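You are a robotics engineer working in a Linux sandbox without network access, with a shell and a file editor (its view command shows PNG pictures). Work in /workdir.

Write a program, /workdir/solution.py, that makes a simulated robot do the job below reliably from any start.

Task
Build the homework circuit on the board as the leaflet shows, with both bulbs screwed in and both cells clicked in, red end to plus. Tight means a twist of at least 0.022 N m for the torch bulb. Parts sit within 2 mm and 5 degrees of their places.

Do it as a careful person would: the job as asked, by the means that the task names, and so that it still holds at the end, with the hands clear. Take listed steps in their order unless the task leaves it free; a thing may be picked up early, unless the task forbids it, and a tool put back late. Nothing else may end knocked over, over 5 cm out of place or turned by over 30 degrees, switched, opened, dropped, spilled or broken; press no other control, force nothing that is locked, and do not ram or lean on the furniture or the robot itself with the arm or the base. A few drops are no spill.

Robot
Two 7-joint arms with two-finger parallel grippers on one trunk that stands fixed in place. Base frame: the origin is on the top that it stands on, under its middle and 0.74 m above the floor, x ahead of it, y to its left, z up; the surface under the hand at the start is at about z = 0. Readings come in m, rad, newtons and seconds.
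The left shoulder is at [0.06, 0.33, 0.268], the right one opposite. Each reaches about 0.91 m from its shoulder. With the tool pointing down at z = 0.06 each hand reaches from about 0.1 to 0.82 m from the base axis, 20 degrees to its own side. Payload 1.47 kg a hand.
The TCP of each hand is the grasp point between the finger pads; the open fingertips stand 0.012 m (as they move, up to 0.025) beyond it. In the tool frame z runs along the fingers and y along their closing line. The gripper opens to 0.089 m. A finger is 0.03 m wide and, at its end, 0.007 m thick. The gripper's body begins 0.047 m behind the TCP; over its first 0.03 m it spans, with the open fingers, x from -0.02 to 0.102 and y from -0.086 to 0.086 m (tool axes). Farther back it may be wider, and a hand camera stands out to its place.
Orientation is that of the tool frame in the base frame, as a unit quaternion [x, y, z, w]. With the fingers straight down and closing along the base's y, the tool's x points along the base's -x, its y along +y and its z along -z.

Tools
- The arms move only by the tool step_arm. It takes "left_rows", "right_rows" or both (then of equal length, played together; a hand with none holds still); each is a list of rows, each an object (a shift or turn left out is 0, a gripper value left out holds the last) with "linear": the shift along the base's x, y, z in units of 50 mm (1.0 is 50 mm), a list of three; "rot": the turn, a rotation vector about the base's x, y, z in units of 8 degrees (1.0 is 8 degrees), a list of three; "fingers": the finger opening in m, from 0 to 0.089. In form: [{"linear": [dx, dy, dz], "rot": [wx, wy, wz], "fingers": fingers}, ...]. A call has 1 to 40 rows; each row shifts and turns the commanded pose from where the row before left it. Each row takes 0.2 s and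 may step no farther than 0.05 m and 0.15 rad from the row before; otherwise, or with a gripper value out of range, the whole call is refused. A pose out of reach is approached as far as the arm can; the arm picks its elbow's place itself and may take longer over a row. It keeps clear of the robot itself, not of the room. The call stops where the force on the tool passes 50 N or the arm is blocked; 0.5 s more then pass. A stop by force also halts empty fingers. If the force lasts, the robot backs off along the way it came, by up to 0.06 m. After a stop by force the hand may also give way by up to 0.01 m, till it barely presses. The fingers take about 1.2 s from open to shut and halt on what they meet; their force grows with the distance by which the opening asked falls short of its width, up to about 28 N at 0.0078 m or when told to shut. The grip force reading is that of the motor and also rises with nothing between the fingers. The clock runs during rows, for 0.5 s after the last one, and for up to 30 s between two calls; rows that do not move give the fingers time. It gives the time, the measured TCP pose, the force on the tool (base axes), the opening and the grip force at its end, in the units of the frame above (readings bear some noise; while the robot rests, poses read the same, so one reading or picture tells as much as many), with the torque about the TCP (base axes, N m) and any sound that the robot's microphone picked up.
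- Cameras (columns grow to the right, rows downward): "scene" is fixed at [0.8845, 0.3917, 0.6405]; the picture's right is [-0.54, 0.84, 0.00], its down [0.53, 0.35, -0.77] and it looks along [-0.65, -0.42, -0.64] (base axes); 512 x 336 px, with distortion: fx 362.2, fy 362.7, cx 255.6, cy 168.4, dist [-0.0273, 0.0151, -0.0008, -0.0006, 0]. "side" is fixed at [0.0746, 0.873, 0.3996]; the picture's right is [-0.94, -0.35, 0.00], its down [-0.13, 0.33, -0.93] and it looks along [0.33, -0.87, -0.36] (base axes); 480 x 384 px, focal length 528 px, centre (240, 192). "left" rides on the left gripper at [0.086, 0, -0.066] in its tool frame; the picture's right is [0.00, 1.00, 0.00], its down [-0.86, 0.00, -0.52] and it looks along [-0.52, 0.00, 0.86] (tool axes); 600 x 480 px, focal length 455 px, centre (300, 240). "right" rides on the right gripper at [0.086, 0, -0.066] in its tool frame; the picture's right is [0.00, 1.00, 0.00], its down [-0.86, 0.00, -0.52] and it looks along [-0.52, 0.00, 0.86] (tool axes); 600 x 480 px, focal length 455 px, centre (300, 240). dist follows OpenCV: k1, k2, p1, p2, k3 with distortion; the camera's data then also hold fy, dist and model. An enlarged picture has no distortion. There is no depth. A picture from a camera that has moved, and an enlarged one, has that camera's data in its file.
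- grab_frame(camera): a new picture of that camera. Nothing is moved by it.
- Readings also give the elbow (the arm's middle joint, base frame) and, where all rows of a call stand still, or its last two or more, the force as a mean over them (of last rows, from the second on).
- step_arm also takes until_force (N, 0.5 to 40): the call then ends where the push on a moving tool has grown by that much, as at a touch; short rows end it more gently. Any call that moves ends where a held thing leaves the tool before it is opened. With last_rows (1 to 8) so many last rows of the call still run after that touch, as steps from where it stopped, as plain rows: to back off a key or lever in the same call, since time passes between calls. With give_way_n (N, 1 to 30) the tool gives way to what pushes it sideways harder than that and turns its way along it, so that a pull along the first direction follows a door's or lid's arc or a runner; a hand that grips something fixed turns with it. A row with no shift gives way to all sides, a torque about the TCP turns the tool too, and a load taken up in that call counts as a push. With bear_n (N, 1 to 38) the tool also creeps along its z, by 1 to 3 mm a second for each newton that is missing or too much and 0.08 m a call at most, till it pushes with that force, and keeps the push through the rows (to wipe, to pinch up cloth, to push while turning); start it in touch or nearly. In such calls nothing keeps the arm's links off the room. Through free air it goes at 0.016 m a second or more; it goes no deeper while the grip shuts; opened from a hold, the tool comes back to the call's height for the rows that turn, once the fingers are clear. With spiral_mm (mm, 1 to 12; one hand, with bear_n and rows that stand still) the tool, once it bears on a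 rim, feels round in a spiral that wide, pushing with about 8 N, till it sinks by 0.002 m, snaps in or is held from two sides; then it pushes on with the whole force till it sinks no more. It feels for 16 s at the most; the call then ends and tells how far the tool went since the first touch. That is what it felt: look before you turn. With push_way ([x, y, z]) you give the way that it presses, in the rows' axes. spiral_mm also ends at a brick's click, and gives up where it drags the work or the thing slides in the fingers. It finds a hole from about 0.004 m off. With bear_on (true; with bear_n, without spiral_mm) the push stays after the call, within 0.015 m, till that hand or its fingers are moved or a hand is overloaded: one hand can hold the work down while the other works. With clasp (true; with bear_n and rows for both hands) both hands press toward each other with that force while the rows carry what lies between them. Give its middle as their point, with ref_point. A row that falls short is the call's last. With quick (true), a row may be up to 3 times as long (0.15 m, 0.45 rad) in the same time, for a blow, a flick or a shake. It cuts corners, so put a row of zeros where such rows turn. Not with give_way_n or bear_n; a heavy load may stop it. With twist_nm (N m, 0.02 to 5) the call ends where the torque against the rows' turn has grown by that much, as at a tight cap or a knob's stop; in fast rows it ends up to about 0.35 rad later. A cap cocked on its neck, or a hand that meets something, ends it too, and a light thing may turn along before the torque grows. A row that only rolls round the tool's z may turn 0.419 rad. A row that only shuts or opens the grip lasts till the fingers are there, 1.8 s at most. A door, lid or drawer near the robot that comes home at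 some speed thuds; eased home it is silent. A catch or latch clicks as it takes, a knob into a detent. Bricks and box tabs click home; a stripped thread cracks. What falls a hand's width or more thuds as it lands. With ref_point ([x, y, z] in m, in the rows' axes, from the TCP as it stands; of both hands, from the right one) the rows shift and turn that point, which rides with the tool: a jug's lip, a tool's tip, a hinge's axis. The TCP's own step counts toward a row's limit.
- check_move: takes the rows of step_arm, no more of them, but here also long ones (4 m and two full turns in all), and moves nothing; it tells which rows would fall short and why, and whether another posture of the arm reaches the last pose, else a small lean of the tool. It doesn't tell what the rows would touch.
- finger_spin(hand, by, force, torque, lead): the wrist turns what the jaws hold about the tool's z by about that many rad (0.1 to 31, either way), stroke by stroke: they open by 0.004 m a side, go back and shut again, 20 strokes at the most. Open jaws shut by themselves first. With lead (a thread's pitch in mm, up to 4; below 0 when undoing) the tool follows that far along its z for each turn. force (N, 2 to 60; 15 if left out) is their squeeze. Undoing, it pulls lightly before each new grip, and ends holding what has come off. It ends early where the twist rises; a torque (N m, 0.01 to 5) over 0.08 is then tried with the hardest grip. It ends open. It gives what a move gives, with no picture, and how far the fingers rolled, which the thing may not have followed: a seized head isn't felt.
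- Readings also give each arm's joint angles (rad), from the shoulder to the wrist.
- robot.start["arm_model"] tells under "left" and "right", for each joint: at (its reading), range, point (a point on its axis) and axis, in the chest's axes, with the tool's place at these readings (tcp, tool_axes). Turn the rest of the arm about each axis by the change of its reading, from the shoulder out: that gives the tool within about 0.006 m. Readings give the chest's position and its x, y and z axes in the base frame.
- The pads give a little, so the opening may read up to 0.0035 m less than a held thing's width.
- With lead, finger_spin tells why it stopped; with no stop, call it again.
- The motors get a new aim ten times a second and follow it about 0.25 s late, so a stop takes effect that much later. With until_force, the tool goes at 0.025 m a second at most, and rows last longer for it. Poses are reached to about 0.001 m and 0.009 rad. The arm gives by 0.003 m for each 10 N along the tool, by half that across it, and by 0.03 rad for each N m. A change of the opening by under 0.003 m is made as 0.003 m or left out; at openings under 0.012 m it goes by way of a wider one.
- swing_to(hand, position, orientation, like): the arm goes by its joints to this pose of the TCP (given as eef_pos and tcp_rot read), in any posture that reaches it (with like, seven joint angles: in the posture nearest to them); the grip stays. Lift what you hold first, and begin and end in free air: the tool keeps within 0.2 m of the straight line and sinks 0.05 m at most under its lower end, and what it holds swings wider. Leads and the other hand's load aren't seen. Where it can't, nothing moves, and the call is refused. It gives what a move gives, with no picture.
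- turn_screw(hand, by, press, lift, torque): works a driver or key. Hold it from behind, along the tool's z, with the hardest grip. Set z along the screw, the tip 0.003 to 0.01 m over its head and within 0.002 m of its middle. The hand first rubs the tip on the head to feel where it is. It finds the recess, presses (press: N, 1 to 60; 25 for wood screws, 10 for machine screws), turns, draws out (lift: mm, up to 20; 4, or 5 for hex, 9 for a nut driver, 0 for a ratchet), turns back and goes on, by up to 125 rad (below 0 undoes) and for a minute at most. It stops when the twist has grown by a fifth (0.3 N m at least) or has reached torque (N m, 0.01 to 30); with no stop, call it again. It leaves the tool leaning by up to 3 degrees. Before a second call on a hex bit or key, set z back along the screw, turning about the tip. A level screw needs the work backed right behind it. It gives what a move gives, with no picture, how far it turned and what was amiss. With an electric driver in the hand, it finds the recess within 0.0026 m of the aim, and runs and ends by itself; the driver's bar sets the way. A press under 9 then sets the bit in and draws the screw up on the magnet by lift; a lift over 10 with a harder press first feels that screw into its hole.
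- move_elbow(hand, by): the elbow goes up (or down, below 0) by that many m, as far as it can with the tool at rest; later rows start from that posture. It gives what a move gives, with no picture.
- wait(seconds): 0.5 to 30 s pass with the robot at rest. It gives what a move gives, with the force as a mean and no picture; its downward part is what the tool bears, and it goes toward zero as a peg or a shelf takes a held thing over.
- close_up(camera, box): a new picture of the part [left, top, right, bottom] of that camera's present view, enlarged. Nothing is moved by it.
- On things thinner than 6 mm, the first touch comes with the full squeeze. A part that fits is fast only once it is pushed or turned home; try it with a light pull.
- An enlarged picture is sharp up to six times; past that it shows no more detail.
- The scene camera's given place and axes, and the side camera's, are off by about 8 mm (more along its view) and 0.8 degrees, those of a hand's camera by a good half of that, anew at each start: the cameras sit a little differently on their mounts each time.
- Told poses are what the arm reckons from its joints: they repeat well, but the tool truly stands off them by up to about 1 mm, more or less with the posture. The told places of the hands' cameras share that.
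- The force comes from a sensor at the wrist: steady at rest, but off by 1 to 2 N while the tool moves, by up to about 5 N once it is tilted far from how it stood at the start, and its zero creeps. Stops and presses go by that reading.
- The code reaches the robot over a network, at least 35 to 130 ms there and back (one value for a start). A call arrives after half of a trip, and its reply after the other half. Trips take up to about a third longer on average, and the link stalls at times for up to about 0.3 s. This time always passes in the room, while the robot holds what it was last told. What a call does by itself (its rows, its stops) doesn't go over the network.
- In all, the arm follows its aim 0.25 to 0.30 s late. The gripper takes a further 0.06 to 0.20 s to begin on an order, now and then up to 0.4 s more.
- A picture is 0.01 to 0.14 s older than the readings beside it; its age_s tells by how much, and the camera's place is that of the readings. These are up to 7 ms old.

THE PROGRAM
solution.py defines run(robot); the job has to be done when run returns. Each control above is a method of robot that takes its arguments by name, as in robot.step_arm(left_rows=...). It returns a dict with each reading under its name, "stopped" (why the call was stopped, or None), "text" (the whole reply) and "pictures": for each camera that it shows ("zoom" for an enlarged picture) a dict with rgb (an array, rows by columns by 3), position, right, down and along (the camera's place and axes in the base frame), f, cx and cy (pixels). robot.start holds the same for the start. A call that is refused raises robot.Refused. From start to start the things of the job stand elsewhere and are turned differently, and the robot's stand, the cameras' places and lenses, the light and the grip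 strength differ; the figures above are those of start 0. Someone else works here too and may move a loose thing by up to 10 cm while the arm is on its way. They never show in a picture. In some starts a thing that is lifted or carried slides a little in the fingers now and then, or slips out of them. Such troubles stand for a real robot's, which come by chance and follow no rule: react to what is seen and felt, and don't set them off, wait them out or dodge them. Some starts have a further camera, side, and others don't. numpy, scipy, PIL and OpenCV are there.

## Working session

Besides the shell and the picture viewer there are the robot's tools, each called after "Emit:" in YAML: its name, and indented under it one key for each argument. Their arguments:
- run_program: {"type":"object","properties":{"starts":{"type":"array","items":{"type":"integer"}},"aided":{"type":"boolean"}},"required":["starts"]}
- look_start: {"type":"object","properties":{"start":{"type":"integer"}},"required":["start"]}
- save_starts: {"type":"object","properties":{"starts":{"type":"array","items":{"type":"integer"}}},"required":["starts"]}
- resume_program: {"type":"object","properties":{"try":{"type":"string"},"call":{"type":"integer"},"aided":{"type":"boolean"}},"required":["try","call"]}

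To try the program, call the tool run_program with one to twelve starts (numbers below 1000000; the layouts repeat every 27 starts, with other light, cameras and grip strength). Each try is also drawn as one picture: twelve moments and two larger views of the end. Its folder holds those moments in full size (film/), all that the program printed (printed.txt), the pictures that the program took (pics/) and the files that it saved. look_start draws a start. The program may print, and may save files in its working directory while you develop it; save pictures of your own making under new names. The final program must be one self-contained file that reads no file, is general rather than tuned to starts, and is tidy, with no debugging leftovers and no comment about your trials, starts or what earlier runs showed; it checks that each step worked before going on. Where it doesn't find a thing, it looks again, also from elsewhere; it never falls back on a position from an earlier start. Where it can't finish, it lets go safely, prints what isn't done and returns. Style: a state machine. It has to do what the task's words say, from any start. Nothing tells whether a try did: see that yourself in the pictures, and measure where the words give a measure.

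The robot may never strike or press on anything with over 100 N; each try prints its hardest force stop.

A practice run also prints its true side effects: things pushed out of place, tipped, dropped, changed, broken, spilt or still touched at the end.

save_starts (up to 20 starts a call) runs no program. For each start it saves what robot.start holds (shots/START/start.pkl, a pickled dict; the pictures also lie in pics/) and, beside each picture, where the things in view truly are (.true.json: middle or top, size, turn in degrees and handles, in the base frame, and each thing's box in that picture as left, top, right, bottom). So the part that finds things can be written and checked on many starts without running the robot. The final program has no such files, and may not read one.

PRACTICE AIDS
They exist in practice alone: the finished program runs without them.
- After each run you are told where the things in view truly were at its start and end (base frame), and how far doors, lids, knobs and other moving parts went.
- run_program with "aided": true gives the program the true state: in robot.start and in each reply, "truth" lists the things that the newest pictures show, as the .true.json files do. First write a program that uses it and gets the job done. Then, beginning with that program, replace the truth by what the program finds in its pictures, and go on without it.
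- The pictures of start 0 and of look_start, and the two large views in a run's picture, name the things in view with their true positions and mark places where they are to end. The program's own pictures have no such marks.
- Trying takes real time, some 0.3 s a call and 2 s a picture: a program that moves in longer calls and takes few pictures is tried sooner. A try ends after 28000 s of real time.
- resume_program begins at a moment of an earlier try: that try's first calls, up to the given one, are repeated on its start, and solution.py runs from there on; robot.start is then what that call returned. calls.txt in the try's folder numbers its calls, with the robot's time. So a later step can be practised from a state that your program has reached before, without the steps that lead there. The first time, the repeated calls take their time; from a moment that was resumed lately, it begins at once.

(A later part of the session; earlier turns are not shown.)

```bash
cd /workdir && cat src/j_scout.py src/g_room.py
```

```text
# ---------------------------------------------------------------------------------------------------------------------
# Looking about
# ---------------------------------------------------------------------------------------------------------------------

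BEARINGS = np.array([0, 120, 240, 60, 180, 300]) * DEG
GIVE = (0, 0.1, -0.1, 0.2, 0.3)
SWEEPS = 4
CLOSE_REACHES = (0.004, 0.002, 0.001, 0.001)
STEADY_SPREAD = np.array([0.0003, 0.0005, 0.00003, 0.0005, 0.0005, 0.0005])
SLID_SPREAD = np.array([0.003, 0.0005, 0.002, 0.0005, 0.03, 0.0005])


class Scout:
    """Takes the hand cameras about the table and keeps the room up to date with what they show."""

    def __init__(self, robot, room):
        self.robot, self.room = robot, room
        self.board_fits, self.look_alikes, self.circles = [], [], 0

    def rough_board(self):
        """The board's rough pose from the first camera that shows it, or None."""
        for name in sorted(self.robot.start["pictures"], key=lambda name: name != "scene"):
            for picture in (self.robot.start["pictures"][name], self.robot.grab_frame(camera=name)["pictures"][name]):
                pose, score = find_board(View(picture, Camera()))
                if score > 0.45:
                    return pose
        return None

    def view(self, arm, target, eye, roll=None, give=GIVE):
        """A view of the target from about this eye, which may give toward the arm's base, or None."""
        toward = unit((arm.chain.shoulder - target) * (1, 1, 0))
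        eyes = [(eye + toward * way, 6 * abs(way)) for way in give]
        rolls = np.arange(0, 360, 30) * DEG if roll is None else roll + np.arange(-30, 31, 15) * DEG
        if not arm.aim_camera(eyes, target, rolls):
            return None
        if arm.gap < 0.08 and arm.clearance(arm.posture[None], WIDE_OPEN)[0] > 0.01:
            arm.set_fingers(WIDE_OPEN)
        return arm.look()

    def views(self, sights):
        """Views for these (target, eye), each by the nearer arm or else by the farther one."""
        def rank(target):
            return sorted(self.room.arms, key=lambda arm: np.linalg.norm(arm.chain.shoulder - target))

        taken = []
        for target, eye in sorted(sights, key=lambda sight: rank(sight[0])[0] is not self.room.busy):
            view = next(filter(None, (self.view(arm, target, eye) for arm in rank(target))), None)
            taken += [view] if view else []
        return taken

    def board_views(self, arm, distance, height, fit, give):
        """Fits of the board in up to three views that are turned well apart."""
        middle, fits = self.room.board[:3, 3], []
        for bearing in BEARINGS:
            view = len(fits) < 3 and self.view(arm, middle, beside(middle, bearing, distance, height), bearing, give)
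            fits += filter(None, [view and fit(view)])
        return fits

    def recalibrate(self):
        self.room.board = calibrate(self.board_fits)
        for arm in self.room.arms:
            arm.allow_for_drift()

    def calibrate_from_afar(self):
        self.board_fits = []
        for arm in self.room.arms:
            fits = self.board_views(arm, 0.1, 0.46, lambda view: sight_board(view, self.room.board), GIVE)
            if len(fits) < 2:
                raise Trouble(f"the {arm.hand} camera did not see the board well enough")
            self.board_fits += fits
        self.recalibrate()
        return [fit.edges[0].view for fit in self.board_fits]

    def calibrate_closely(self):
        for arm in sorted(self.room.arms, key=lambda arm: arm is not self.room.busy):
            self.board_fits += self.board_views(arm, 0.1, 0.17, self.board_in, (0,))
        self.recalibrate()

    def board_in(self, view, held=()):
        """The board's fit in a close view, or None if too little of it shows."""
        hiders = [box for part in [*self.room.parts, *held] for box in part.boxes()]
        fit = fit_board(view, self.room.board, [0.002] * 3 + [0.005] * 3, CLOSE_REACHES, hiders)
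        return fit if fit.share > 0.6 else None

    def sweep(self, round_):
        """Views that cover the table about the board, from other places in each round."""
        middle, odd = self.room.board[1, 3], round_ % 2
        columns = middle + (np.arange(5 - odd) - 2 + odd / 2) * 0.22
        rows = (0.12, 0.42) if odd else (0.1, 0.32, 0.53)
        targets = [np.array([x, y, 0]) for index, y in enumerate(columns) for x in rows[::(-1) ** index]]
        sights = [(target, beside(target, 2.0 * round_, 0.05 * round_, 0.5)) for target in targets]
        if round_ == 0:
            sights += [(np.array([0.5, y, 0]), np.array([0.72, y, 0.48])) for y in columns[1:-1]]
        return self.views(sights)

    def circle(self, place, distance=0.1, height=0.3):
        """Views of one place from all round, from other sides each time."""
        self.circles += 1
        return self.views([(place, beside(place, bearing + 0.8 * self.circles, distance, height))
                           for bearing in BEARINGS[:3]])

    def missing(self):
        return NEEDED - Counter(part.kind for part in self.room.parts)

    def hiders(self, part=None):
        """The boxes of the cradles' ends and of the parts other than this one."""
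        return ([box for other in self.room.parts if other is not part for box in other.boxes()]
                + [box.moved(self.room.board) for box in CRADLE_WALLS])

    def confirmed(self, part, views):
        """A part that was found lying anyhow, as close views from the side show it, or None if they show none."""
        close, hiders = self.circle(part.pose[:3, 3], 0.13, 0.2), self.hiders(part)
        views = close + [view for view in views if view.shows(view.project(part.pose[:3, 3]), 15)][:3]
        fit = fit_rolled(part.kind, views, part.pose, hiders)
        sure, _, seen = seen_part(part.kind, fit, hiders)
        if sure > 0.6 and (len(close) < 2 or sureness(part.kind, fit, hiders)[:len(close)].max() > 0.6):
            return seen
        self.look_alikes += part.boxes()
        return None

    def add_parts(self, views, tumbled, strict=True):
        """Puts the missing parts that these views show into the room, and tells whether all are there now."""
        for level, kind in itertools.product((0.0, 0.014), self.missing()):
            fit_at = fit_tumbled if tumbled and kind != "bulb" else fit_lying
            least = 0.85 if strict and kind == "bulb" else 0.65
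            known = self.hiders() + self.look_alikes
            found = find_parts(kind, self.missing()[kind], views, known, level, fit_at, least)
            self.room.parts += filter(None, [self.confirmed(part, views) if tumbled else part for part in found])
        return not self.missing()

    def complete(self, views, first_round, tumbled):
        """Adds to the views till they show every part."""
        self.look_alikes = []
        for round_ in range(first_round, SWEEPS):
            if self.add_parts(views, tumbled, strict=round_ < 2):
                return True
            views += self.sweep(round_)
        return self.add_parts(views, tumbled=True, strict=False)

    def part_in(self, view, part, pose, spread):
        """A part's pose as a close view shows it, or None if it is not about at the pose."""
        hiders = self.hiders(part)
        fit = fit_part(part.kind, [view], pose, spread, CLOSE_REACHES, hiders)
        return fit.pose if sureness(part.kind, fit, hiders)[0] > 0.55 else None

    def height_in(self, slot, views):
        """How far above its final pose the views show a slot's part, or None unless most show it in the slot."""
        heights = []
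        for view in views:
            fit = self.board_in(view)
            seat = (fit.pose if fit else self.room.board) @ slot.pose
            spread = np.append(abs(seat[:3, :3].T) @ (0.0003, 0.0003, 0.004), [0.005] * 3)
            pose = self.part_in(view, slot.part or Part(slot.kind, seat), shift(z=slot.entry / 2) @ seat, spread)
            if pose is not None and np.linalg.norm((pose - seat)[:2, 3]) < 0.002 and (pose - seat)[2, 3] > -0.004:
                heights.append((pose - seat)[2, 3])
        return np.median(heights) if len(heights) > len(views) / 2 else None


def hold_in(view, kind, hold):
    """A held part's pose in the tool frame. The pads keep it in their plane, but it may have slid and pitched."""
    steady = fit_part(kind, [view], view.tool @ hold, STEADY_SPREAD, (0.002, 0.001))
    spread = np.append(SLID_SPREAD[0], STEADY_SPREAD[1:]) if kind == "bulb" else SLID_SPREAD
    slid = fit_part(kind, [view], view.tool @ hold, spread, (0.008, 0.005, 0.002, 0.001))
    return inverse(view.tool) @ (slid if slid.hits()[0] > 1.15 * steady.hits()[0] + 3 else steady).pose


# ---------------------------------------------------------------------------------------------------------------------
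# What the arms must keep clear of
# ---------------------------------------------------------------------------------------------------------------------

CLUTTER_TOP = 0.3
UNDER_SHOULDER = 0.18
CELL_SIZE = 0.004
LAYER = 0.006
LAYERS = np.arange(LAYER / 2, CLUTTER_TOP, LAYER)
WOODWORK_TOP = 0.035
BASE_COLUMN = (0.063, 0.27)
BASE_GUARD = (np.array([0.018, 0, 0.057]), np.array([-0.0115, 0, 0.25]), 0.071)
LINK_MARGIN = 0.014
SELF_MARGIN = 0.025
TRUNK_COLUMNS = ((0.065, 0.115), (0.025, 2.0))


def column_distance(points, place, radius, top):
    beside, above = np.linalg.norm(points[..., :2] - place, axis=-1) - radius, points[..., 2] - top
    return np.hypot(np.maximum(beside, 0), np.maximum(above, 0)) + np.minimum(np.maximum(beside, above), 0)


def capsule_distance(points, start, end, radius):
    share = np.clip((points - start) @ (end - start) / ((end - start) @ (end - start)), 0, 1)
    return np.linalg.norm(points - start - share[..., None] * (end - start), axis=-1) - radius


def woodwork(view):
    """Which pixels show wood, and which of them show a lighter wood than the table's."""
    colours = cv2.GaussianBlur(view.colours(), None, 1.0)
    hue, saturation, value = cv2.split(cv2.cvtColor(colours, cv2.COLOR_RGB2HSV))
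    wood = likeness(colours, "wood") > 0.5
    if wood.sum() < 1000:
        return wood, wood
    around = cv2.blur(value * wood, (151, 151)) / (cv2.blur(wood.astype(np.float32), (151, 151)) + 1e-3)
    saturation = saturation * value / (value + 6)
    richer, brighter = saturation - np.median(saturation[wood]), value / np.median(value[wood])
    wood &= (richer > -0.17) & ((richer < 0.06) | (brighter < 1.35))
    wood |= ndimage.binary_opening((abs(hue - 32) < 8) & (abs(richer + 0.08) < 0.09) & (brighter > 1.6), iterations=2)
    return wood, wood & (brighter > 1.25) & (value > 1.15 * around)


class Room:
    """The things on the table: the board and the parts as boxes, all else as heights on a grid.

    Only one arm is busy at a time; the other one keeps to its resting place.
    """

    def __init__(self):
        self.arms, self.parts, self.busy = [], [], None
        self.board = self.origin = self.places = self.heights = self.to_wood = self.field = None
        self.free = self.blocked = self.lighter = None

    def expect(self, board):
        """Takes the table around the board to be full of things, except under the arms' shoulders."""
        self.board = board
        self.origin = np.array([-0.2, board[1, 3] - 0.8])
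        self.places = self.origin + np.moveaxis(np.mgrid[:275, :400], 0, -1) * CELL_SIZE
        self.heights = np.full(self.places.shape[:2], CLUTTER_TOP)
        self.to_wood, self.lighter = np.ones(self.heights.shape), np.zeros(self.heights.shape)
        self.free, self.blocked = np.zeros((2, len(LAYERS), *self.heights.shape), np.int16)
        near_board = abs(self.places[..., 1] - board[1, 3]) < 0.6
        for arm in self.arms:
            offset = self.places - arm.chain.shoulder[:2]
            under = (np.linalg.norm(offset, axis=-1) < 0.2) & (near_board | (offset[..., 0] < 0.1))
            self.heights[under] = UNDER_SHOULDER
        self.measure()

    def columns(self):
        return ([(arm.chain.shoulder[:2], *BASE_COLUMN) for arm in self.arms]
                + [(np.zeros(2), *size) for size in TRUNK_COLUMNS])

    def board_boxes(self):
        plate = Box.between((*-BOARD_HALF, -BOARD_TOP), (*BOARD_HALF, 0))
        return [box.moved(self.board) for box in (plate, *CRADLE_BOXES)]

    def on_board(self, part):
        return part.raised and (abs((inverse(self.board) @ part.pose)[:2, 3]) < BOARD_HALF + 0.01).all()

    def carve(self, views):
        """Lowers the heights wherever a view looks through to the bare table, the board or a part."""
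        grid = (self.origin, CELL_SIZE, self.heights.shape)
        known = self.board_boxes() + [box for part in self.parts for box in part.boxes()]
        for view in views:
            hidden = silhouettes(view, view.fingers(), 0.003)
            wood, lighter = woodwork(view)
            bare = cv2.erode((wood | silhouettes(view, known, 0.005)).astype(np.uint8), np.ones((5, 5))) * ~hidden
            verdict = np.dstack([bare, (bare == 0) & ~hidden]).astype(np.uint8) * 255
            for free, blocked, level in zip(self.free, self.blocked, LAYERS):
                flat = view.plan(verdict, *grid, level) > 128
                free += flat[..., 0]
                blocked += flat[..., 1]
            self.lighter += view.plan(((2 * lighter - wood) * ~hidden).astype(np.float32), *grid, 0.008)
        standing = np.logical_and.accumulate(self.free == 0)
        solid = standing | ((self.free == 0) & (self.blocked >= 3) & ndimage.maximum_filter(standing, (5, 13, 13)))
        heights = (solid * (LAYERS + LAYER / 2)[:, None, None].astype(np.float32)).max(0)
        for place, radius, _ in self.columns():
            heights[np.linalg.norm(self.places - place, axis=-1) < max(radius + 0.025, 0.05)] = 0
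        self.heights = np.minimum(self.heights, heights)
        wooden = ndimage.binary_closing((self.lighter > 0) | (self.heights > 0.03), iterations=3)
        wooden = ndimage.binary_opening(ndimage.binary_fill_holes(wooden), iterations=3)
        self.to_wood = ndimage.distance_transform_edt(~wooden) * CELL_SIZE
        self.measure()

    def measure(self):
        """Tabulates the distance from the heights."""
        levels = np.arange(0, CLUTTER_TOP + 0.1, LAYER)
        squares = np.full((len(levels), *self.heights.shape), 1.0, np.float32)
        for index, level in enumerate(levels[levels < self.heights.max()]):
            beside = cv2.distanceTransform((self.heights <= level + 1e-4).astype(np.uint8), cv2.DIST_L2, 5)
            beside = (np.clip(beside, 0.5, 100) - 0.5) * CELL_SIZE
            above = np.maximum(levels[index:] - level - LAYER, 0).astype(np.float32)
            np.minimum(squares[index:], beside ** 2 + above[:, None, None] ** 2, out=squares[index:])
        self.field = np.sqrt(squares)

    def cells(self, points):
        return np.moveaxis((points[..., :2] - self.origin) / CELL_SIZE, -1, 0)

    def wood_distance(self, points):
        """How far points are, seen from above, from the low wooden things that the heights leave out."""
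        return ndimage.map_coordinates(self.to_wood, self.cells(points), order=1, mode="nearest")

    def clearance(self, centres, radii, ignore=()):
        """How far each ball keeps from the table and from the things on it."""
        levels = centres[..., 2]
        room = ndimage.map_coordinates(self.field, [levels / LAYER, *self.cells(centres)], order=1, mode="nearest")
        room = np.minimum(room, levels)
        low = levels - radii < 0.09
        points = centres[low]
        if len(points):
            near = np.hypot(self.wood_distance(points), np.maximum(points[:, 2] - WOODWORK_TOP, 0))
            near[np.broadcast_to(radii, low.shape)[low] < 0.015] = 1.0
            span = Box.between(points.min(0), points.max(0))
            parts = [part for part in self.parts if part not in ignore and span.distance(part.pose[:3, 3]) < 0.1]
            for box in self.board_boxes() + [box for part in parts for box in part.boxes()]:
                near = np.minimum(near, box.distance(points))
            on_board = apply(inverse(self.board), points)
            among = on_board[:, 2] < 0.025
            near[among] = np.minimum(near[among], column_distance(on_board[among, None], PINS, *PIN_SIZE).min(1))
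            room[low] = np.minimum(room[low], near)
        return room - radii

    def fixed_clearance(self, centres, radii):
        """How far each ball keeps from the arms' bases and from the trunk."""
        return np.min([column_distance(centres, *column) for column in self.columns()], axis=0) - radii

    def guard_clearance(self, tools, gap):
        """By how much the robot's own guard lets the hand take these poses."""
        balls = guard_balls(gap)
        return np.min([capsule_distance(apply(tools, balls[:, :3]) - arm.chain.shoulder * (1, 1, 0), *BASE_GUARD)
                       - balls[:, 3] for arm in self.arms], axis=(0, -1))

    def arm_clearance(self, arm, postures, gap, ignore):
        centres, radii = arm.chain.balls(postures, np.vstack([hand_balls(gap), arm.load]))
        fixed = self.fixed_clearance(centres, radii + LINK_MARGIN * (radii > 0.04))[:, UPPER_ARM.stop:]
        room = np.min([self.clearance(centres, radii, ignore).min(1), fixed.min(1),
                       self.guard_clearance(arm.chain.tool_pose(postures), gap)], axis=0)
        pairs = [(centres[:, LOWER_ARM], radii[LOWER_ARM], centres[:, UPPER_ARM], radii[UPPER_ARM])]
        pairs += [(centres, radii, *other.chain.balls(other.rest[None], hand_balls(other.gap)[::3]))
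                  for other in self.arms if other is not arm]
        for a, a_radii, b, b_radii in pairs:
            squares = (a * a).sum(-1)[..., None] + (b * b).sum(-1)[:, None] - 2 * a @ np.swapaxes(b, 1, 2)
            room = np.minimum(room, (np.sqrt(np.maximum(squares, 0)) - a_radii[:, None] - b_radii).min((1, 2))
                              - SELF_MARGIN)
        return room
```

```bash
cd /workdir && cat src/k_job.py
```

```text
# ---------------------------------------------------------------------------------------------------------------------
# The job
# ---------------------------------------------------------------------------------------------------------------------

START_HEIGHT = 0.36
ABOVE_SEAT = 0.015
TOUCH = 4.0
SHOVE_FORCE = 8.0
HARD_PICK = 9.0
CELL_PUSHES = (20.0, 40.0)
BULB_TWIST = 0.06
BULB_PITCH_MM = 1.8
MOST_SETBACKS = 14


class Job:
    """A state machine: each state is a method that returns the next state, or raises Trouble to get to recover."""

    def __init__(self, robot):
        self.room = Room()
        self.arms = [Arm(robot, hand, self.room) for hand in ("left", "right")]
        self.scout = Scout(robot, self.room)
        self.planner = Planner(self.room)
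        self.slots = circuit()
        self.slot = self.move = self.hold = self.seat = self.last_seen = None
        self.surveyed = False
        self.setbacks = self.misses = self.inspections = 0

    def run(self):
        state = self.get_bearings
        while state:
            try:
                state = state()
            except Trouble as trouble:
                print(f"{state.__name__}: {trouble}")
                self.setbacks += 1
                state = self.recover if self.setbacks < 2 * MOST_SETBACKS else None
        for slot in self.slots:
            if not slot.done:
                print(f"not done: {slot}")

    @property
    def arm(self):
        return self.room.busy

    def loose(self):
        placed = [slot.part for slot in self.slots]
        return [part for part in self.room.parts if part not in placed]

    def clearing(self, part):
        """A move that takes a part out of the way, or None."""
        slot = next(slot for slot in self.slots if slot.kind == part.kind and not slot.part)
        return self.planner.relocation(part, slot)[0]

    def or_shove(self, move, parts):
        """The move, or a shove of one of the parts if there is no move or only a hard one."""
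        if move and move.pick.cost < HARD_PICK:
            return move
        return next(filter(None, (find_shove(self.planner, part) for part in parts)), move)

    def next_move(self):
        """A move that takes up what has fallen onto the board, or else one toward filling the slot, or None."""
        strays = [part for part in self.loose() if self.room.on_board(part)]
        for part in strays:
            move = self.planner.plan([part], self.slot) if part.kind == self.slot.kind else self.clearing(part)
            move = self.or_shove(move, [part])
            if move:
                return move
        parts = [part for part in self.loose() if part.kind == self.slot.kind and part not in strays]
        return self.or_shove(self.planner.plan(parts, self.slot), parts)

    def lose(self, part):
        """Forgets where a part is, and begins the search for it there."""
        if part in self.room.parts:
            self.room.parts.remove(part)
        if self.slot.part is part:
            self.slot.part = None
        self.last_seen = part.pose[:3, 3] * (1, 1, 0)
        self.setbacks += 1
        return self.search

    def holds(self):
        return self.arm.gap > self.move.grip.least_width(self.move.part) - 0.004

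    def let_go(self, pose):
        arm, part = self.arm, self.move.part
        arm.set_fingers(self.move.grip.opening(part))
        part.pose, self.hold, arm.load = pose, None, NO_LOAD
        self.room.parts.append(part)
        arm.back_off(self.move.place.way)

    def above_seat(self):
        return (self.arm.tool @ self.hold)[2, 3] - self.seat[2, 3]

    def sits(self, slot, views, above=0.0):
        """Whether the views show a part in the slot, no higher than this above its final pose."""
        height = self.scout.height_in(slot, views)
        return height is not None and height < above + 0.0025

    def hover_over(self, place, gap, yaws):
        """Takes the fingers straight above a place on the slot's part, and gives the tool pose at that place."""
        found = self.planner.from_above(place, gap, yaws, self.slot.part)
        if found is None:
            raise Trouble(f"no hand gets to {self.slot} from above")
        arm, stance = found
        arm.set_fingers(gap)
        with self.planner.attempt(stance.tool):
            arm.travel(stance.hover)
        return stance.tool

    # States: finding out what is where

    def get_bearings(self):
        for arm in self.arms:
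            aside = 0.08 * np.sign(arm.chain.shoulder[1]) * (self.setbacks > 0)
            if not arm.line(shift(y=aside, z=max(START_HEIGHT - arm.tool[2, 3], 0)) @ arm.aim, stride=0.03):
                raise Trouble(f"the {arm.hand} arm did not rise")
            arm.rest = arm.posture
        board = self.scout.rough_board()
        if board is None:
            raise Trouble("no camera shows the board")
        self.room.expect(board)
        for arm in self.arms:
            arm.find_rest()
        return self.survey

    def survey(self):
        views = self.scout.calibrate_from_afar() + self.scout.sweep(0)
        self.room.carve(views)
        self.scout.calibrate_closely()
        self.scout.complete(views, 1, tumbled=False)
        self.room.expect(self.room.board)
        self.room.carve(views)
        self.surveyed, self.setbacks = True, 0
        return self.choose

    def search(self):
        slot, views = self.slot, self.scout.circle(self.last_seen)
        if slot.part is None and slot.kind in self.scout.missing() and self.sits(slot, views, slot.entry):
            slot.part = Part(slot.kind, shift(z=slot.entry) @ self.room.board @ slot.pose)
            self.room.parts.append(slot.part)
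        if not self.scout.complete(views, 0, tumbled=True):
            print(f"not found: {', '.join(self.scout.missing())}")
            self.setbacks += 4
        return self.choose

    def choose(self):
        waiting = [slot for slot in self.slots if not slot.done]
        if self.setbacks >= MOST_SETBACKS:
            print("giving up after too many setbacks in a row")
            return self.finish
        if not waiting:
            return self.inspect
        for self.slot in (slot for slot in waiting if slot.step == waiting[0].step):
            if self.slot.part:
                return self.fasten()
            self.move = self.next_move()
            if self.move:
                return self.shove if isinstance(self.move, Shove) else self.approach
        return self.make_room

    def make_room(self):
        """Takes a neighbour away from a part that no hand gets at, or else looks at that place afresh."""
        print(f"there is no way yet to fill {self.slot}")
        self.setbacks += 1
        wanted = [part for part in self.loose() if part.kind == self.slot.kind]
        for part, other in itertools.product(wanted, self.loose()):
            if other is not part and np.linalg.norm((other.pose - part.pose)[:3, 3]) < 0.07:
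                self.move = self.clearing(other)
                if self.move:
                    return self.approach
        if wanted:
            self.room.carve(self.scout.circle(wanted[0].pose[:3, 3], 0.06))
            return self.choose if self.setbacks % 3 else self.lose(wanted[0])
        self.last_seen = self.room.board[:3, 3]
        return self.search

    # States: moving a part

    def shove(self):
        arm, start, presses = self.move.arm, self.move.start, self.move.presses
        arm.set_fingers(0.0)
        self.planner.failures.append(start.tool)
        arm.travel(start.hover)
        if arm.lower(shift(z=0.004) @ start.tool, TOUCH):
            if not arm.lower(shift(z=-0.004 * presses) @ start.tool, TOUCH, stride=0.001) and presses:
                arm.lift(-0.001)
            arm.lower(shift(*self.move.stroke) @ arm.aim, SHOVE_FORCE, stride=0.002)
        arm.back_off(start.way)
        return self.lose(self.move.part)

    def approach(self):
        arm, part, grip = self.move.arm, self.move.part, self.move.grip
        arm.set_fingers(grip.opening(part))
        with self.planner.attempt(self.move.pick.tool):
            arm.travel(self.move.pick.hover)
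        spread = level_spread(part.pose) if part.lies_flat() else level_spread(part.pose, 0.004, 0.0005, 0.005)
        pose = self.scout.part_in(arm.look(), part, part.pose, spread)
        if pose is None:
            print(f"the {part.kind} is not where it was")
            self.planner.failures.append(self.move.pick.tool)
            return self.lose(part)
        part.pose = pose
        if self.planner.stance(arm, grip.tool(part), grip.opening(part), (part,), may_slant=True) is None:
            raise Trouble(f"there is no room for the fingers at the {part.kind}")
        return self.grasp

    def grasp(self):
        arm, part, grip = self.arm, self.move.part, self.move.grip
        tool, way = grip.tool(part), self.move.pick.way
        down = arm.line(shift(*way) @ tool, stride=0.005) and arm.lower(tool, TOUCH)
        if not down and close_to(arm.tool, tool, 0.0015, 3 * DEG):
            down = arm.lift(0.0007)
        if down:
            arm.set_fingers(grip.least_width(part) - (0.006 if part.kind == "bulb" else 0.012))
        if not (down and self.holds() and arm.gap < grip.width(part) + 0.001):
            print(f"the fingers did not get hold of the {part.kind}")
            self.planner.failures.append(tool)
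            arm.set_fingers(grip.opening(part))
            arm.back_off(way)
            return self.lose(part)
        self.hold = inverse(tool) @ part.pose
        self.hold[[0, 2], 3] = (inverse(arm.look().tool) @ part.pose)[[0, 2], 3]
        self.room.parts.remove(part)
        arm.load, self.misses = covering_balls(part.kind, self.hold), 0
        if not (arm.back_off(way) and self.holds()):
            raise Trouble(f"the {part.kind} did not come up with the hand: {arm.reply['stopped']}")
        return self.carry

    def carry(self):
        self.arm.travel(self.move.place.hover)
        if not self.holds():
            raise Trouble(f"the {self.move.part.kind} has left the fingers")
        return self.align if self.move.slot else self.lay_down

    def lay_down(self):
        arm, part = self.arm, self.move.part
        tool = self.move.goal @ inverse(self.hold)
        if arm.lower(shift(z=0.01) @ tool, TOUCH):
            arm.lower(shift(z=-0.004) @ tool, TOUCH, stride=0.001)
        if not self.holds() or arm.tool[2, 3] > tool[2, 3] + 0.012:
            raise Trouble(f"the {part.kind} did not get down to the table")
        self.let_go(self.move.goal)
        if self.move.grip.askew or not part.lies_flat():
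            return self.lose(part)
        self.setbacks += 1
        return self.choose

    def align(self):
        arm, kind, gripped = self.arm, self.move.part.kind, self.hold
        on_board = inverse(self.room.board) @ self.move.goal
        for height in (ABOVE_SEAT + 0.005, ABOVE_SEAT):
            view = arm.look()
            self.hold = hold_in(view, kind, gripped)
            fit = self.scout.board_in(view, [Part(kind, view.tool @ self.hold)])
            self.seat = (fit.pose if fit else self.room.board) @ on_board
            goal = shift(z=height + self.slot.entry) @ self.seat @ inverse(self.hold)
            if not arm.lower(goal if height > ABOVE_SEAT else goal @ inverse(view.tool) @ arm.aim, TOUCH):
                raise Trouble(f"the {kind} did not get above its place: {arm.reply['stopped']}")
        return self.insert

    def insert(self):
        arm, part, slot = self.arm, self.move.part, self.slot
        arm.lower(shift(z=-ABOVE_SEAT - 0.003) @ arm.aim, TOUCH, stride=0.001)
        if self.holds() and self.above_seat() > slot.entry + 0.002:
            arm.step([{}] * 3, bear_n=6, spiral_mm=4 + self.misses, push_way=[0, 0, -1])
            arm.aim = arm.tool
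            if slot.entry and self.above_seat() < slot.entry - 0.003:
                raise Trouble(f"the {part.kind} went down beside its place")
        if not self.holds() or self.above_seat() > max(slot.entry + 0.0025, PIN_SIZE[1] / 2):
            raise Trouble(f"the {part.kind} did not go into its place")
        slot.part = part
        self.let_go(shift(z=slot.entry) @ self.move.goal)
        return self.fasten()

    # States: making a part fast and checking it

    def fasten(self):
        return {"cell": self.press, "bulb": self.screw}.get(self.slot.kind, self.check)

    def press(self):
        cell, seat = self.slot.part, self.room.board @ self.slot.pose
        tool = self.hover_over(seat[:3, 3] + (0, 0, CELL_RADIUS), 0.0, heading(seat) + np.array([0, np.pi]))
        arm = self.arm
        if arm.lower(shift(z=self.slot.entry + 0.005) @ tool, TOUCH):
            for push in CELL_PUSHES:
                arm.lower(shift(z=-0.016) @ tool, push, stride=0.001)
                if "snap" in arm.reply["text"]:
                    break
        height = (arm.tool - tool)[2, 3]
        arm.lift(HOVER - height)
        arm.set_fingers(0.03)
        if not -0.005 < height < self.slot.entry / 2:
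            print("the cell did not click in")
            return self.lose(cell)
        cell.pose = seat
        return self.check

    def screw(self):
        bulb, seat = self.slot.part, self.room.board @ self.slot.pose
        tool = self.hover_over(bulb.pose[:3, 3] - (0, 0, 0.004), 2 * (GLASS_RADIUS + FINGER_ROOM),
                               np.arange(0, 360, 20) * DEG)
        arm = self.arm
        if not arm.lower(tool, TOUCH):
            print("the fingers did not get round the bulb")
            arm.rise()
            return self.lose(bulb)
        stopped = None
        for _ in range(2):
            stopped = stopped or arm.call("finger_spin", hand=arm.hand, by=16, force=20, torque=BULB_TWIST,
                                          lead=BULB_PITCH_MM)
        arm.aim = arm.tool
        arm.lift(HOVER)
        if "twist" not in (stopped or ""):
            print(f"the bulb did not get tight: {stopped}")
            return self.lose(bulb)
        bulb.pose = seat
        return self.check

    def check(self):
        slot = self.slot
        if self.sits(slot, [self.arm.look()]) or self.sits(slot, self.scout.circle(slot.part.pose[:3, 3])):
            slot.done, self.setbacks = True, 0
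            return self.choose
        print(f"{slot} does not sit right")
        return self.lose(slot.part)

    def inspect(self):
        """Looks the whole circuit over, and takes up again what is no longer in its place."""
        self.inspections += 1
        views = self.scout.circle(self.room.board[:3, 3])
        for slot in self.slots:
            slot.done = self.sits(slot, views)
        return self.finish if self.inspections > 2 or all(slot.done for slot in self.slots) else self.choose

    # States: mishaps and the end

    def recover(self):
        if not self.surveyed:
            self.room.busy = None
            return self.get_bearings if self.setbacks < 4 else None
        if self.hold is None:
            if self.arm:
                self.arm.rise()
            return self.choose
        arm, part = self.arm, self.move.part
        if not self.holds():
            print(f"the {part.kind} has slipped out of the fingers")
            part.pose, self.hold, arm.load = arm.tool @ self.hold, None, NO_LOAD
            arm.rise()
            return self.lose(part)
        arm.lift(0.03 * (arm.tool[2, 3] < AMONG_PARTS))
        self.misses += 1
        return self.carry if self.misses < 2 else self.put_aside if self.misses < 6 else self.let_down

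    def put_aside(self):
        """Takes a held part to a free spot, or else back to where it came from, to be gripped anew."""
        move = self.move
        self.planner.failures.append(move.place.tool)
        back = Move(move.arm, move.part, move.grip, move.pick, move.part.pose, move.pick)
        picks = [(move.arm, move.grip, move.pick)]
        self.move = self.planner.by_way_of_table(move.part, self.slot, picks, move.part.laying())[0] or back
        return self.carry

    def let_down(self):
        """Sets a held part down below the hand, when it can be taken nowhere else."""
        self.arm.lower(shift(z=-self.arm.tool[2, 3]) @ self.arm.aim, TOUCH, stride=0.01)
        self.let_go(self.arm.tool @ self.hold)
        return self.lose(self.move.part)

    def finish(self):
        for arm in self.arms:
            arm.park()


def run(robot):
    Job(robot).run()
```

```bash
cd /workdir && cat src/h_arm.py src/i_shove.py
```

```text
# ---------------------------------------------------------------------------------------------------------------------
# Moving an arm
# ---------------------------------------------------------------------------------------------------------------------

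ROW_SHIFT = 0.05
ROW_TURN = 8 * DEG
JOINT_EFFORT = np.array([1.0, 1.0, 0.8, 0.8, 0.5, 0.5, 0.3])
ROUTE_ROOM = 0.02
AMONG_PARTS = 0.08
NO_LOAD = np.zeros((0, 4))


class Trouble(Exception):
    """A step did not work."""


class NoRoute(Trouble):
    """An arm cannot be sent where it is wanted."""


class Arm:
    def __init__(self, robot, hand, room):
        self.robot, self.hand, self.room = robot, hand, room
        self.camera, self.reply, self.load = Camera(), robot.start, NO_LOAD
        self.chain = self.aim = None
        self.allow_for_drift()
        self.rest = self.posture
        self.dice = np.random.default_rng(0)
        room.arms.append(self)

    def allow_for_drift(self):
        self.chain = Chain(self.robot.start, self.hand, self.camera.drift)
        self.aim = self.tool

    def reading(self, name):
        return np.array(self.reply[f"{self.hand}_{name}"])

    @property
    def tool(self):
        told = frame(self.reading("eef_pos"), Rotation.from_quat(self.reading("tcp_rot")).as_matrix())
        return self.camera.drift @ told

    @property
    def posture(self):
        return self.reading("joint angles")

    @property
    def gap(self):
        return float(self.reading("finger_gap"))

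    def call(self, control, **arguments):
        try:
            self.reply = getattr(self.robot, control)(**arguments)
        except self.robot.Refused as refusal:
            raise NoRoute(f"{control} was refused: {refusal}") from refusal
        return self.reply["stopped"]

    def step(self, rows, **options):
        return self.call("step_arm", **{f"{self.hand}_rows": rows}, **options)

    def rows(self, tools):
        return [{"linear": list((b - a)[:3, 3] / ROW_SHIFT), "rot": list(rotation_vector(b @ inverse(a)) / ROW_TURN)}
                for a, b in zip([self.aim, *tools], tools)]

    def follow(self, tools, **options):
        """Moves the tool through these poses, and tells whether it got to the last."""
        stopped = self.step(self.rows(tools) + [{}], **options)
        arrived = not stopped and close_to(self.tool, tools[-1], 0.004, 3 * DEG)
        self.aim = tools[-1] if arrived else self.tool
        return arrived

    def line(self, goal, stride=0.015, **options):
        way, spin = (goal - self.aim)[:3, 3], rotation_vector(goal @ inverse(self.aim))
        count = int(np.clip(np.ceil(max(np.linalg.norm(way) / stride, np.linalg.norm(spin) / 0.1)), 1, 36))
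        shares = np.linspace(0, 1, count + 1)[1:]
        tools = [shift(*share * way) @ self.aim @ turn(*share * spin @ self.aim[:3, :3]) for share in shares]
        return self.follow(tools, **options)

    def back_off(self, way):
        return self.line(shift(*way) @ self.aim, stride=0.01)

    def lift(self, height):
        return self.back_off((0, 0, height))

    def rise(self):
        """Goes straight up if the fingers are down among the parts."""
        if self.tool[2, 3] < AMONG_PARTS:
            self.lift(AMONG_PARTS + 0.005 - self.tool[2, 3])

    def lower(self, goal, force, stride=0.004):
        """Moves gently toward the goal till it is there or the push has grown by this force."""
        return self.line(goal, stride, until_force=force)

    def set_fingers(self, gap):
        self.step([{"fingers": float(gap)}])
        self.step([{}] * 2)

    def look(self):
        """A view taken once the arm has come to rest."""
        for _ in range(6):
            before = self.posture
            self.call("wait", seconds=0.5)
            if abs(self.posture - before).max() < 0.01:
                break
        view = View(self.robot.grab_frame(camera=self.hand)["pictures"][self.hand], self.camera, self.gap)
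        self.camera.note_mount(inverse(self.tool) @ self.camera.drift @ view.told)
        return view

    def clearance(self, postures, gap=None, ignore=()):
        """By how much the arm and its load keep clear of everything in each posture."""
        return self.room.arm_clearance(self, postures, self.gap if gap is None else gap, ignore)

    def effort(self, postures):
        """How far postures are from the present one."""
        return np.linalg.norm((postures - self.posture) * JOINT_EFFORT, axis=-1)

    def best_posture(self, tool, gap=None, room=0.0, ignore=()):
        """The easiest clear posture for a tool pose and its cost, or None."""
        postures = self.chain.postures(tool)
        costs = self.chain.strain(postures) + 0.15 * self.effort(postures)
        order = costs.argsort()[:40:2]
        clear = order[self.clearance(postures[order], gap, ignore) >= room] if len(order) else order
        return (postures[clear[0]], costs[clear[0]]) if len(clear) else None

    def waypoints(self, start, goal):
        """Postures by way of which the arm may go: its ends lifted, and others strewn between them."""
        lifts = np.array([shift(z=0.04 * step) for step in range(1, 9)])
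        ends = np.vstack([start, goal] + [self.chain.along(posture, lifts @ self.chain.tool_pose(posture))[1:]
                                          for posture in (start, goal)])
        a, b = ends[self.dice.integers(len(ends), size=(2, 160))]
        strewn = a + (b - a) * self.dice.random((160, 1)) + self.dice.normal(size=(160, 7)) * np.geomspace(
            0.1, 0.7, 160)[:, None]
        strewn = np.clip(strewn, self.chain.low + 0.15, self.chain.high - 0.15)
        return np.vstack([ends, strewn[self.clearance(strewn) >= ROUTE_ROOM]])

    def route(self, goal):
        """Postures joined by clear straight stretches that lead to the goal posture, the lower the better."""
        nodes = np.array([self.posture, goal])
        ends = self.chain.tool_pose(nodes)[:, :3, 3]
        slack = np.minimum(self.clearance(nodes), 0) - 0.001

        def is_clear(a, b):
            postures = np.linspace(a, b, 3 + int(np.linalg.norm((b - a) * JOINT_EFFORT) / 0.025))
            away = np.linalg.norm(self.chain.tool_pose(postures)[:, None, :3, 3] - ends, axis=-1)
            return (self.clearance(postures) >= np.minimum((slack + 0.15 * away).min(1), ROUTE_ROOM)).all()

        if is_clear(*nodes):
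            return nodes
        nodes = self.waypoints(*nodes)
        tools = self.chain.tool_pose(nodes)
        toll = 0.1 + 2 * tools[:, 2, 3] * (len(self.load) > 0) + 0.5 * (1 + tools[:, 2, 2])
        costs = np.linalg.norm((nodes[:, None] - nodes) * JOINT_EFFORT, axis=-1) + toll[:, None] + toll
        checked = {}
        for _ in range(600):
            before = dijkstra(costs, indices=0, return_predecessors=True)[1]
            if before[1] < 0:
                break
            path = [1]
            while path[0] != 0:
                path.insert(0, before[path[0]])
            for leg in zip(path, path[1:]):
                checked[leg] = checked.get(leg) or is_clear(*nodes[list(leg)])
                if not checked[leg]:
                    costs[leg] = costs[leg[::-1]] = np.inf
                    break
            else:
                return nodes[path]
        raise NoRoute("there is no clear way for the arm")

    def hop(self, posture):
        """Goes to a posture close by, by the joints or else by rows, and tells whether the arm has taken it."""
        tool = self.chain.tool_pose(posture)
        told = inverse(self.camera.drift) @ tool
        try:
            stopped = self.call("swing_to", hand=self.hand, position=list(told[:3, 3]), like=list(posture),
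                                orientation=list(Rotation.from_matrix(told[:3, :3]).as_quat()))
            self.aim = self.tool if stopped else tool
        except NoRoute:
            tools = self.chain.tool_pose(np.linspace(self.posture, posture, 31)[1:])
            if "every row is in reach" not in self.robot.check_move(**{f"{self.hand}_rows": self.rows(tools)})["text"]:
                raise
            stopped = not self.follow(tools)
        if stopped:
            raise Trouble(f"the {self.hand} arm did not get to where it was sent: {self.reply['stopped']}")
        return abs(self.posture - posture).max() < 0.2

    def travel(self, goal):
        """Goes to a posture in hops so short that the arm keeps to a checked route."""
        for _ in range(8):
            nodes = self.route(goal)
            if self.room.busy not in (None, self):
                self.room.busy.park()
            self.room.busy = self
            hops = [posture for a, b in zip(nodes, nodes[1:])
                    for posture in np.linspace(a, b, 2 + int(np.linalg.norm((b - a) * JOINT_EFFORT) / 0.7))[1:]]
            if all(map(self.hop, hops)) or close_to(self.aim, self.chain.tool_pose(goal), 0.001, DEG):
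                return
        raise NoRoute(f"the {self.hand} arm does not keep to its route")

    def go_to_best(self, choices, room=ROUTE_ROOM):
        """Goes to the best that it can reach of these (tool pose, penalty), and tells whether there was one."""
        ranked = []
        for tool, penalty in choices:
            if len(ranked) < 3 or penalty < ranked[2][0]:
                found = self.best_posture(tool, room=room)
                ranked += [(found[1] + penalty, found[0])] if found else []
                ranked.sort(key=lambda item: item[0])
        for _, posture in ranked[:3]:
            try:
                self.travel(posture)
                return True
            except NoRoute:
                continue
        return False

    def find_rest(self):
        """Goes up, and out to the arm's own side as far as there is room, and makes that its resting place."""
        side, stand = np.sign(self.chain.shoulder[1]), shift(*self.chain.shoulder[:2])
        ahead = shift(0.38, 0, 0.4) @ turn(z=np.pi) @ TOOL_DOWN
        choices = [(stand @ turn(z=side * out * DEG) @ ahead, (80 - out) / 100) for out in range(80, -21, -20)]
        if not self.go_to_best(choices):
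            raise Trouble(f"the {self.hand} arm finds no way to a resting place")
        self.rest, self.room.busy = self.posture, None

    def park(self):
        if self.room.busy is self:
            self.travel(self.rest)
            self.rest, self.room.busy = self.posture, None

    def aim_camera(self, eyes, target, rolls=np.arange(0, 360, 30) * DEG):
        """Takes the camera to the best of these (place, penalty) from which it can look at the target."""
        choices = []
        for (eye, penalty), roll in itertools.product(eyes, rolls):
            along = unit(target - eye)
            right = unit(np.cross(along, (np.cos(roll), np.sin(roll), 0)))
            tool = frame(eye, np.stack([right, np.cross(along, right), along], 1)) @ inverse(CAMERA_MOUNT)
            choices.append((tool, penalty + 1 + tool[2, 2]))
        return self.go_to_best(sorted(choices, key=lambda choice: choice[1]))


# ---------------------------------------------------------------------------------------------------------------------
# Shoving a part that the fingers cannot get round
# ---------------------------------------------------------------------------------------------------------------------

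ALL_ROUND = np.arange(0, 360, 15) * DEG
STROKES = np.arange(0, 0.065, 0.004)
LONGEST_DRAG = 0.02
PUSH_LEANS = (0, 12, -12, 24, -24, 30, -30, 36, -36)
PUSH_ASIDES = (0, 0.004, -0.004, 0.007, -0.007, 0.01, -0.01)

# Rings (radius, height) round a part that its gripping needs free: for the fingers and for the hand's body.
HAND_RINGS = ((0.012, 0), (0.018, 0), (0.024, 0), (0.06, 0.09))


@dataclass
class Shove:
    """A level stroke of the shut fingertips that pushes a part from behind, or presses on its top and drags it."""
    arm: Arm
    part: Part
    start: Stance
    stroke: np.ndarray
    presses: bool


def free_strokes(room, part, longest):
    """The level ways along which a part can slide to where it is less hemmed in, the best first."""
    def clearance(centres, radii):
        wood = room.wood_distance(centres) + (centres[..., 2] > WOODWORK_TOP)
        return np.minimum(room.clearance(centres, radii, (part,)), wood - radii)

    lengths, balls = STROKES[STROKES <= longest], covering_balls(part.kind, part.pose)
    ways = np.array([[beside(np.zeros(3), bearing, length, 0) for length in lengths] for bearing in ALL_ROUND])
    left = clearance(balls[:, :3] + ways[:, :, None], balls[:, 3])
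    passes = np.logical_and.accumulate((left > np.minimum(left[:, :1], 0) - 0.002).all(-1), axis=1)
    foot = np.append(part.pose[:2, 3], part.body()[:, 2].min() + 0.006)
    rings = np.array([beside(foot, bearing, *ring) for bearing in ALL_ROUND for ring in HAND_RINGS])
    hemmed = np.interp(clearance(rings + ways[:, :, None], 0.0), (0, 0.004), (1, 0)).mean(-1)
    gains = (hemmed[:, :1] - hemmed - 0.5 * lengths) * passes
    best = sorted(zip(gains, ways), key=lambda item: -item[0].max())
    return [way[gain.argmax()] for gain, way in best if gain.max() > max(0.02, 0.4 * gains.max())]


def pushing_tools(part, way):
    """Poses of the shut hand behind a part, for pushing it along a level direction."""
    body, side = part.body(), np.cross(way, (0, 0, 1))
    behind = part.pose[:3, 3] + way * (((body - part.pose[:3, 3]) @ way).min() - 0.009)
    heights = body[:, 2].min() + 0.003, body[:, 2].max() - 0.004
    for height, lean, aside, flip in itertools.product(heights, PUSH_LEANS, PUSH_ASIDES, (0, np.pi)):
        place = np.append((behind + aside * side)[:2], height)
        yield fingertips_at(place, 0.0, np.arctan2(side[1], side[0]) + flip, lean * DEG)


def dragging_tools(part, way):
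    """Poses of the shut hand on a part's top; first those that leave a round part room to roll under it."""
    body = part.body()
    top = body[body[:, 2] > body[:, 2].max() - 0.0005].mean(0)
    tools = [fingertips_at(top, 0.0, yaw) @ shift(x, y)
             for yaw in ALL_ROUND for x in (0, 0.005, -0.005, 0.009, -0.009) for y in (0, 0.003, -0.003)]
    return sorted(tools, key=lambda tool: np.linalg.norm((tool[:3, 3] - top + 0.003 * way)[:2]))


def find_shove(planner, part):
    """A shove that gives the fingers more room at a part, or None. A switch is not dragged, for its button."""
    def is_clear(tool):
        tips = finger_ends(tool, 0.0)
        return (planner.room.wood_distance(tips[tips[:, 2] < 0.022]) > 0.004).all() and (
            planner.hand_cost(tool, 0.0, (part,)) is not None)

    for presses in (False, True)[:1 if part.kind == "switch" else 2]:
        for stroke in free_strokes(planner.room, part, LONGEST_DRAG if presses else STROKES[-1]):
            tools = (dragging_tools if presses else pushing_tools)(part, unit(stroke))
            for tool in tools:
                path = [shift(*share * stroke) @ tool for share in np.linspace(0, 1, 7)]
                if planner.failed(tool) or not all(map(is_clear, path)):
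                    continue
                shoves = [Shove(arm, part, start, stroke, presses) for arm in planner.room.arms
                          for start in [planner.stance(arm, tool, 0.0, (part,), may_slant=True)] if start]
                if shoves:
                    return min(shoves, key=lambda shove: shove.start.cost)
    return None
```

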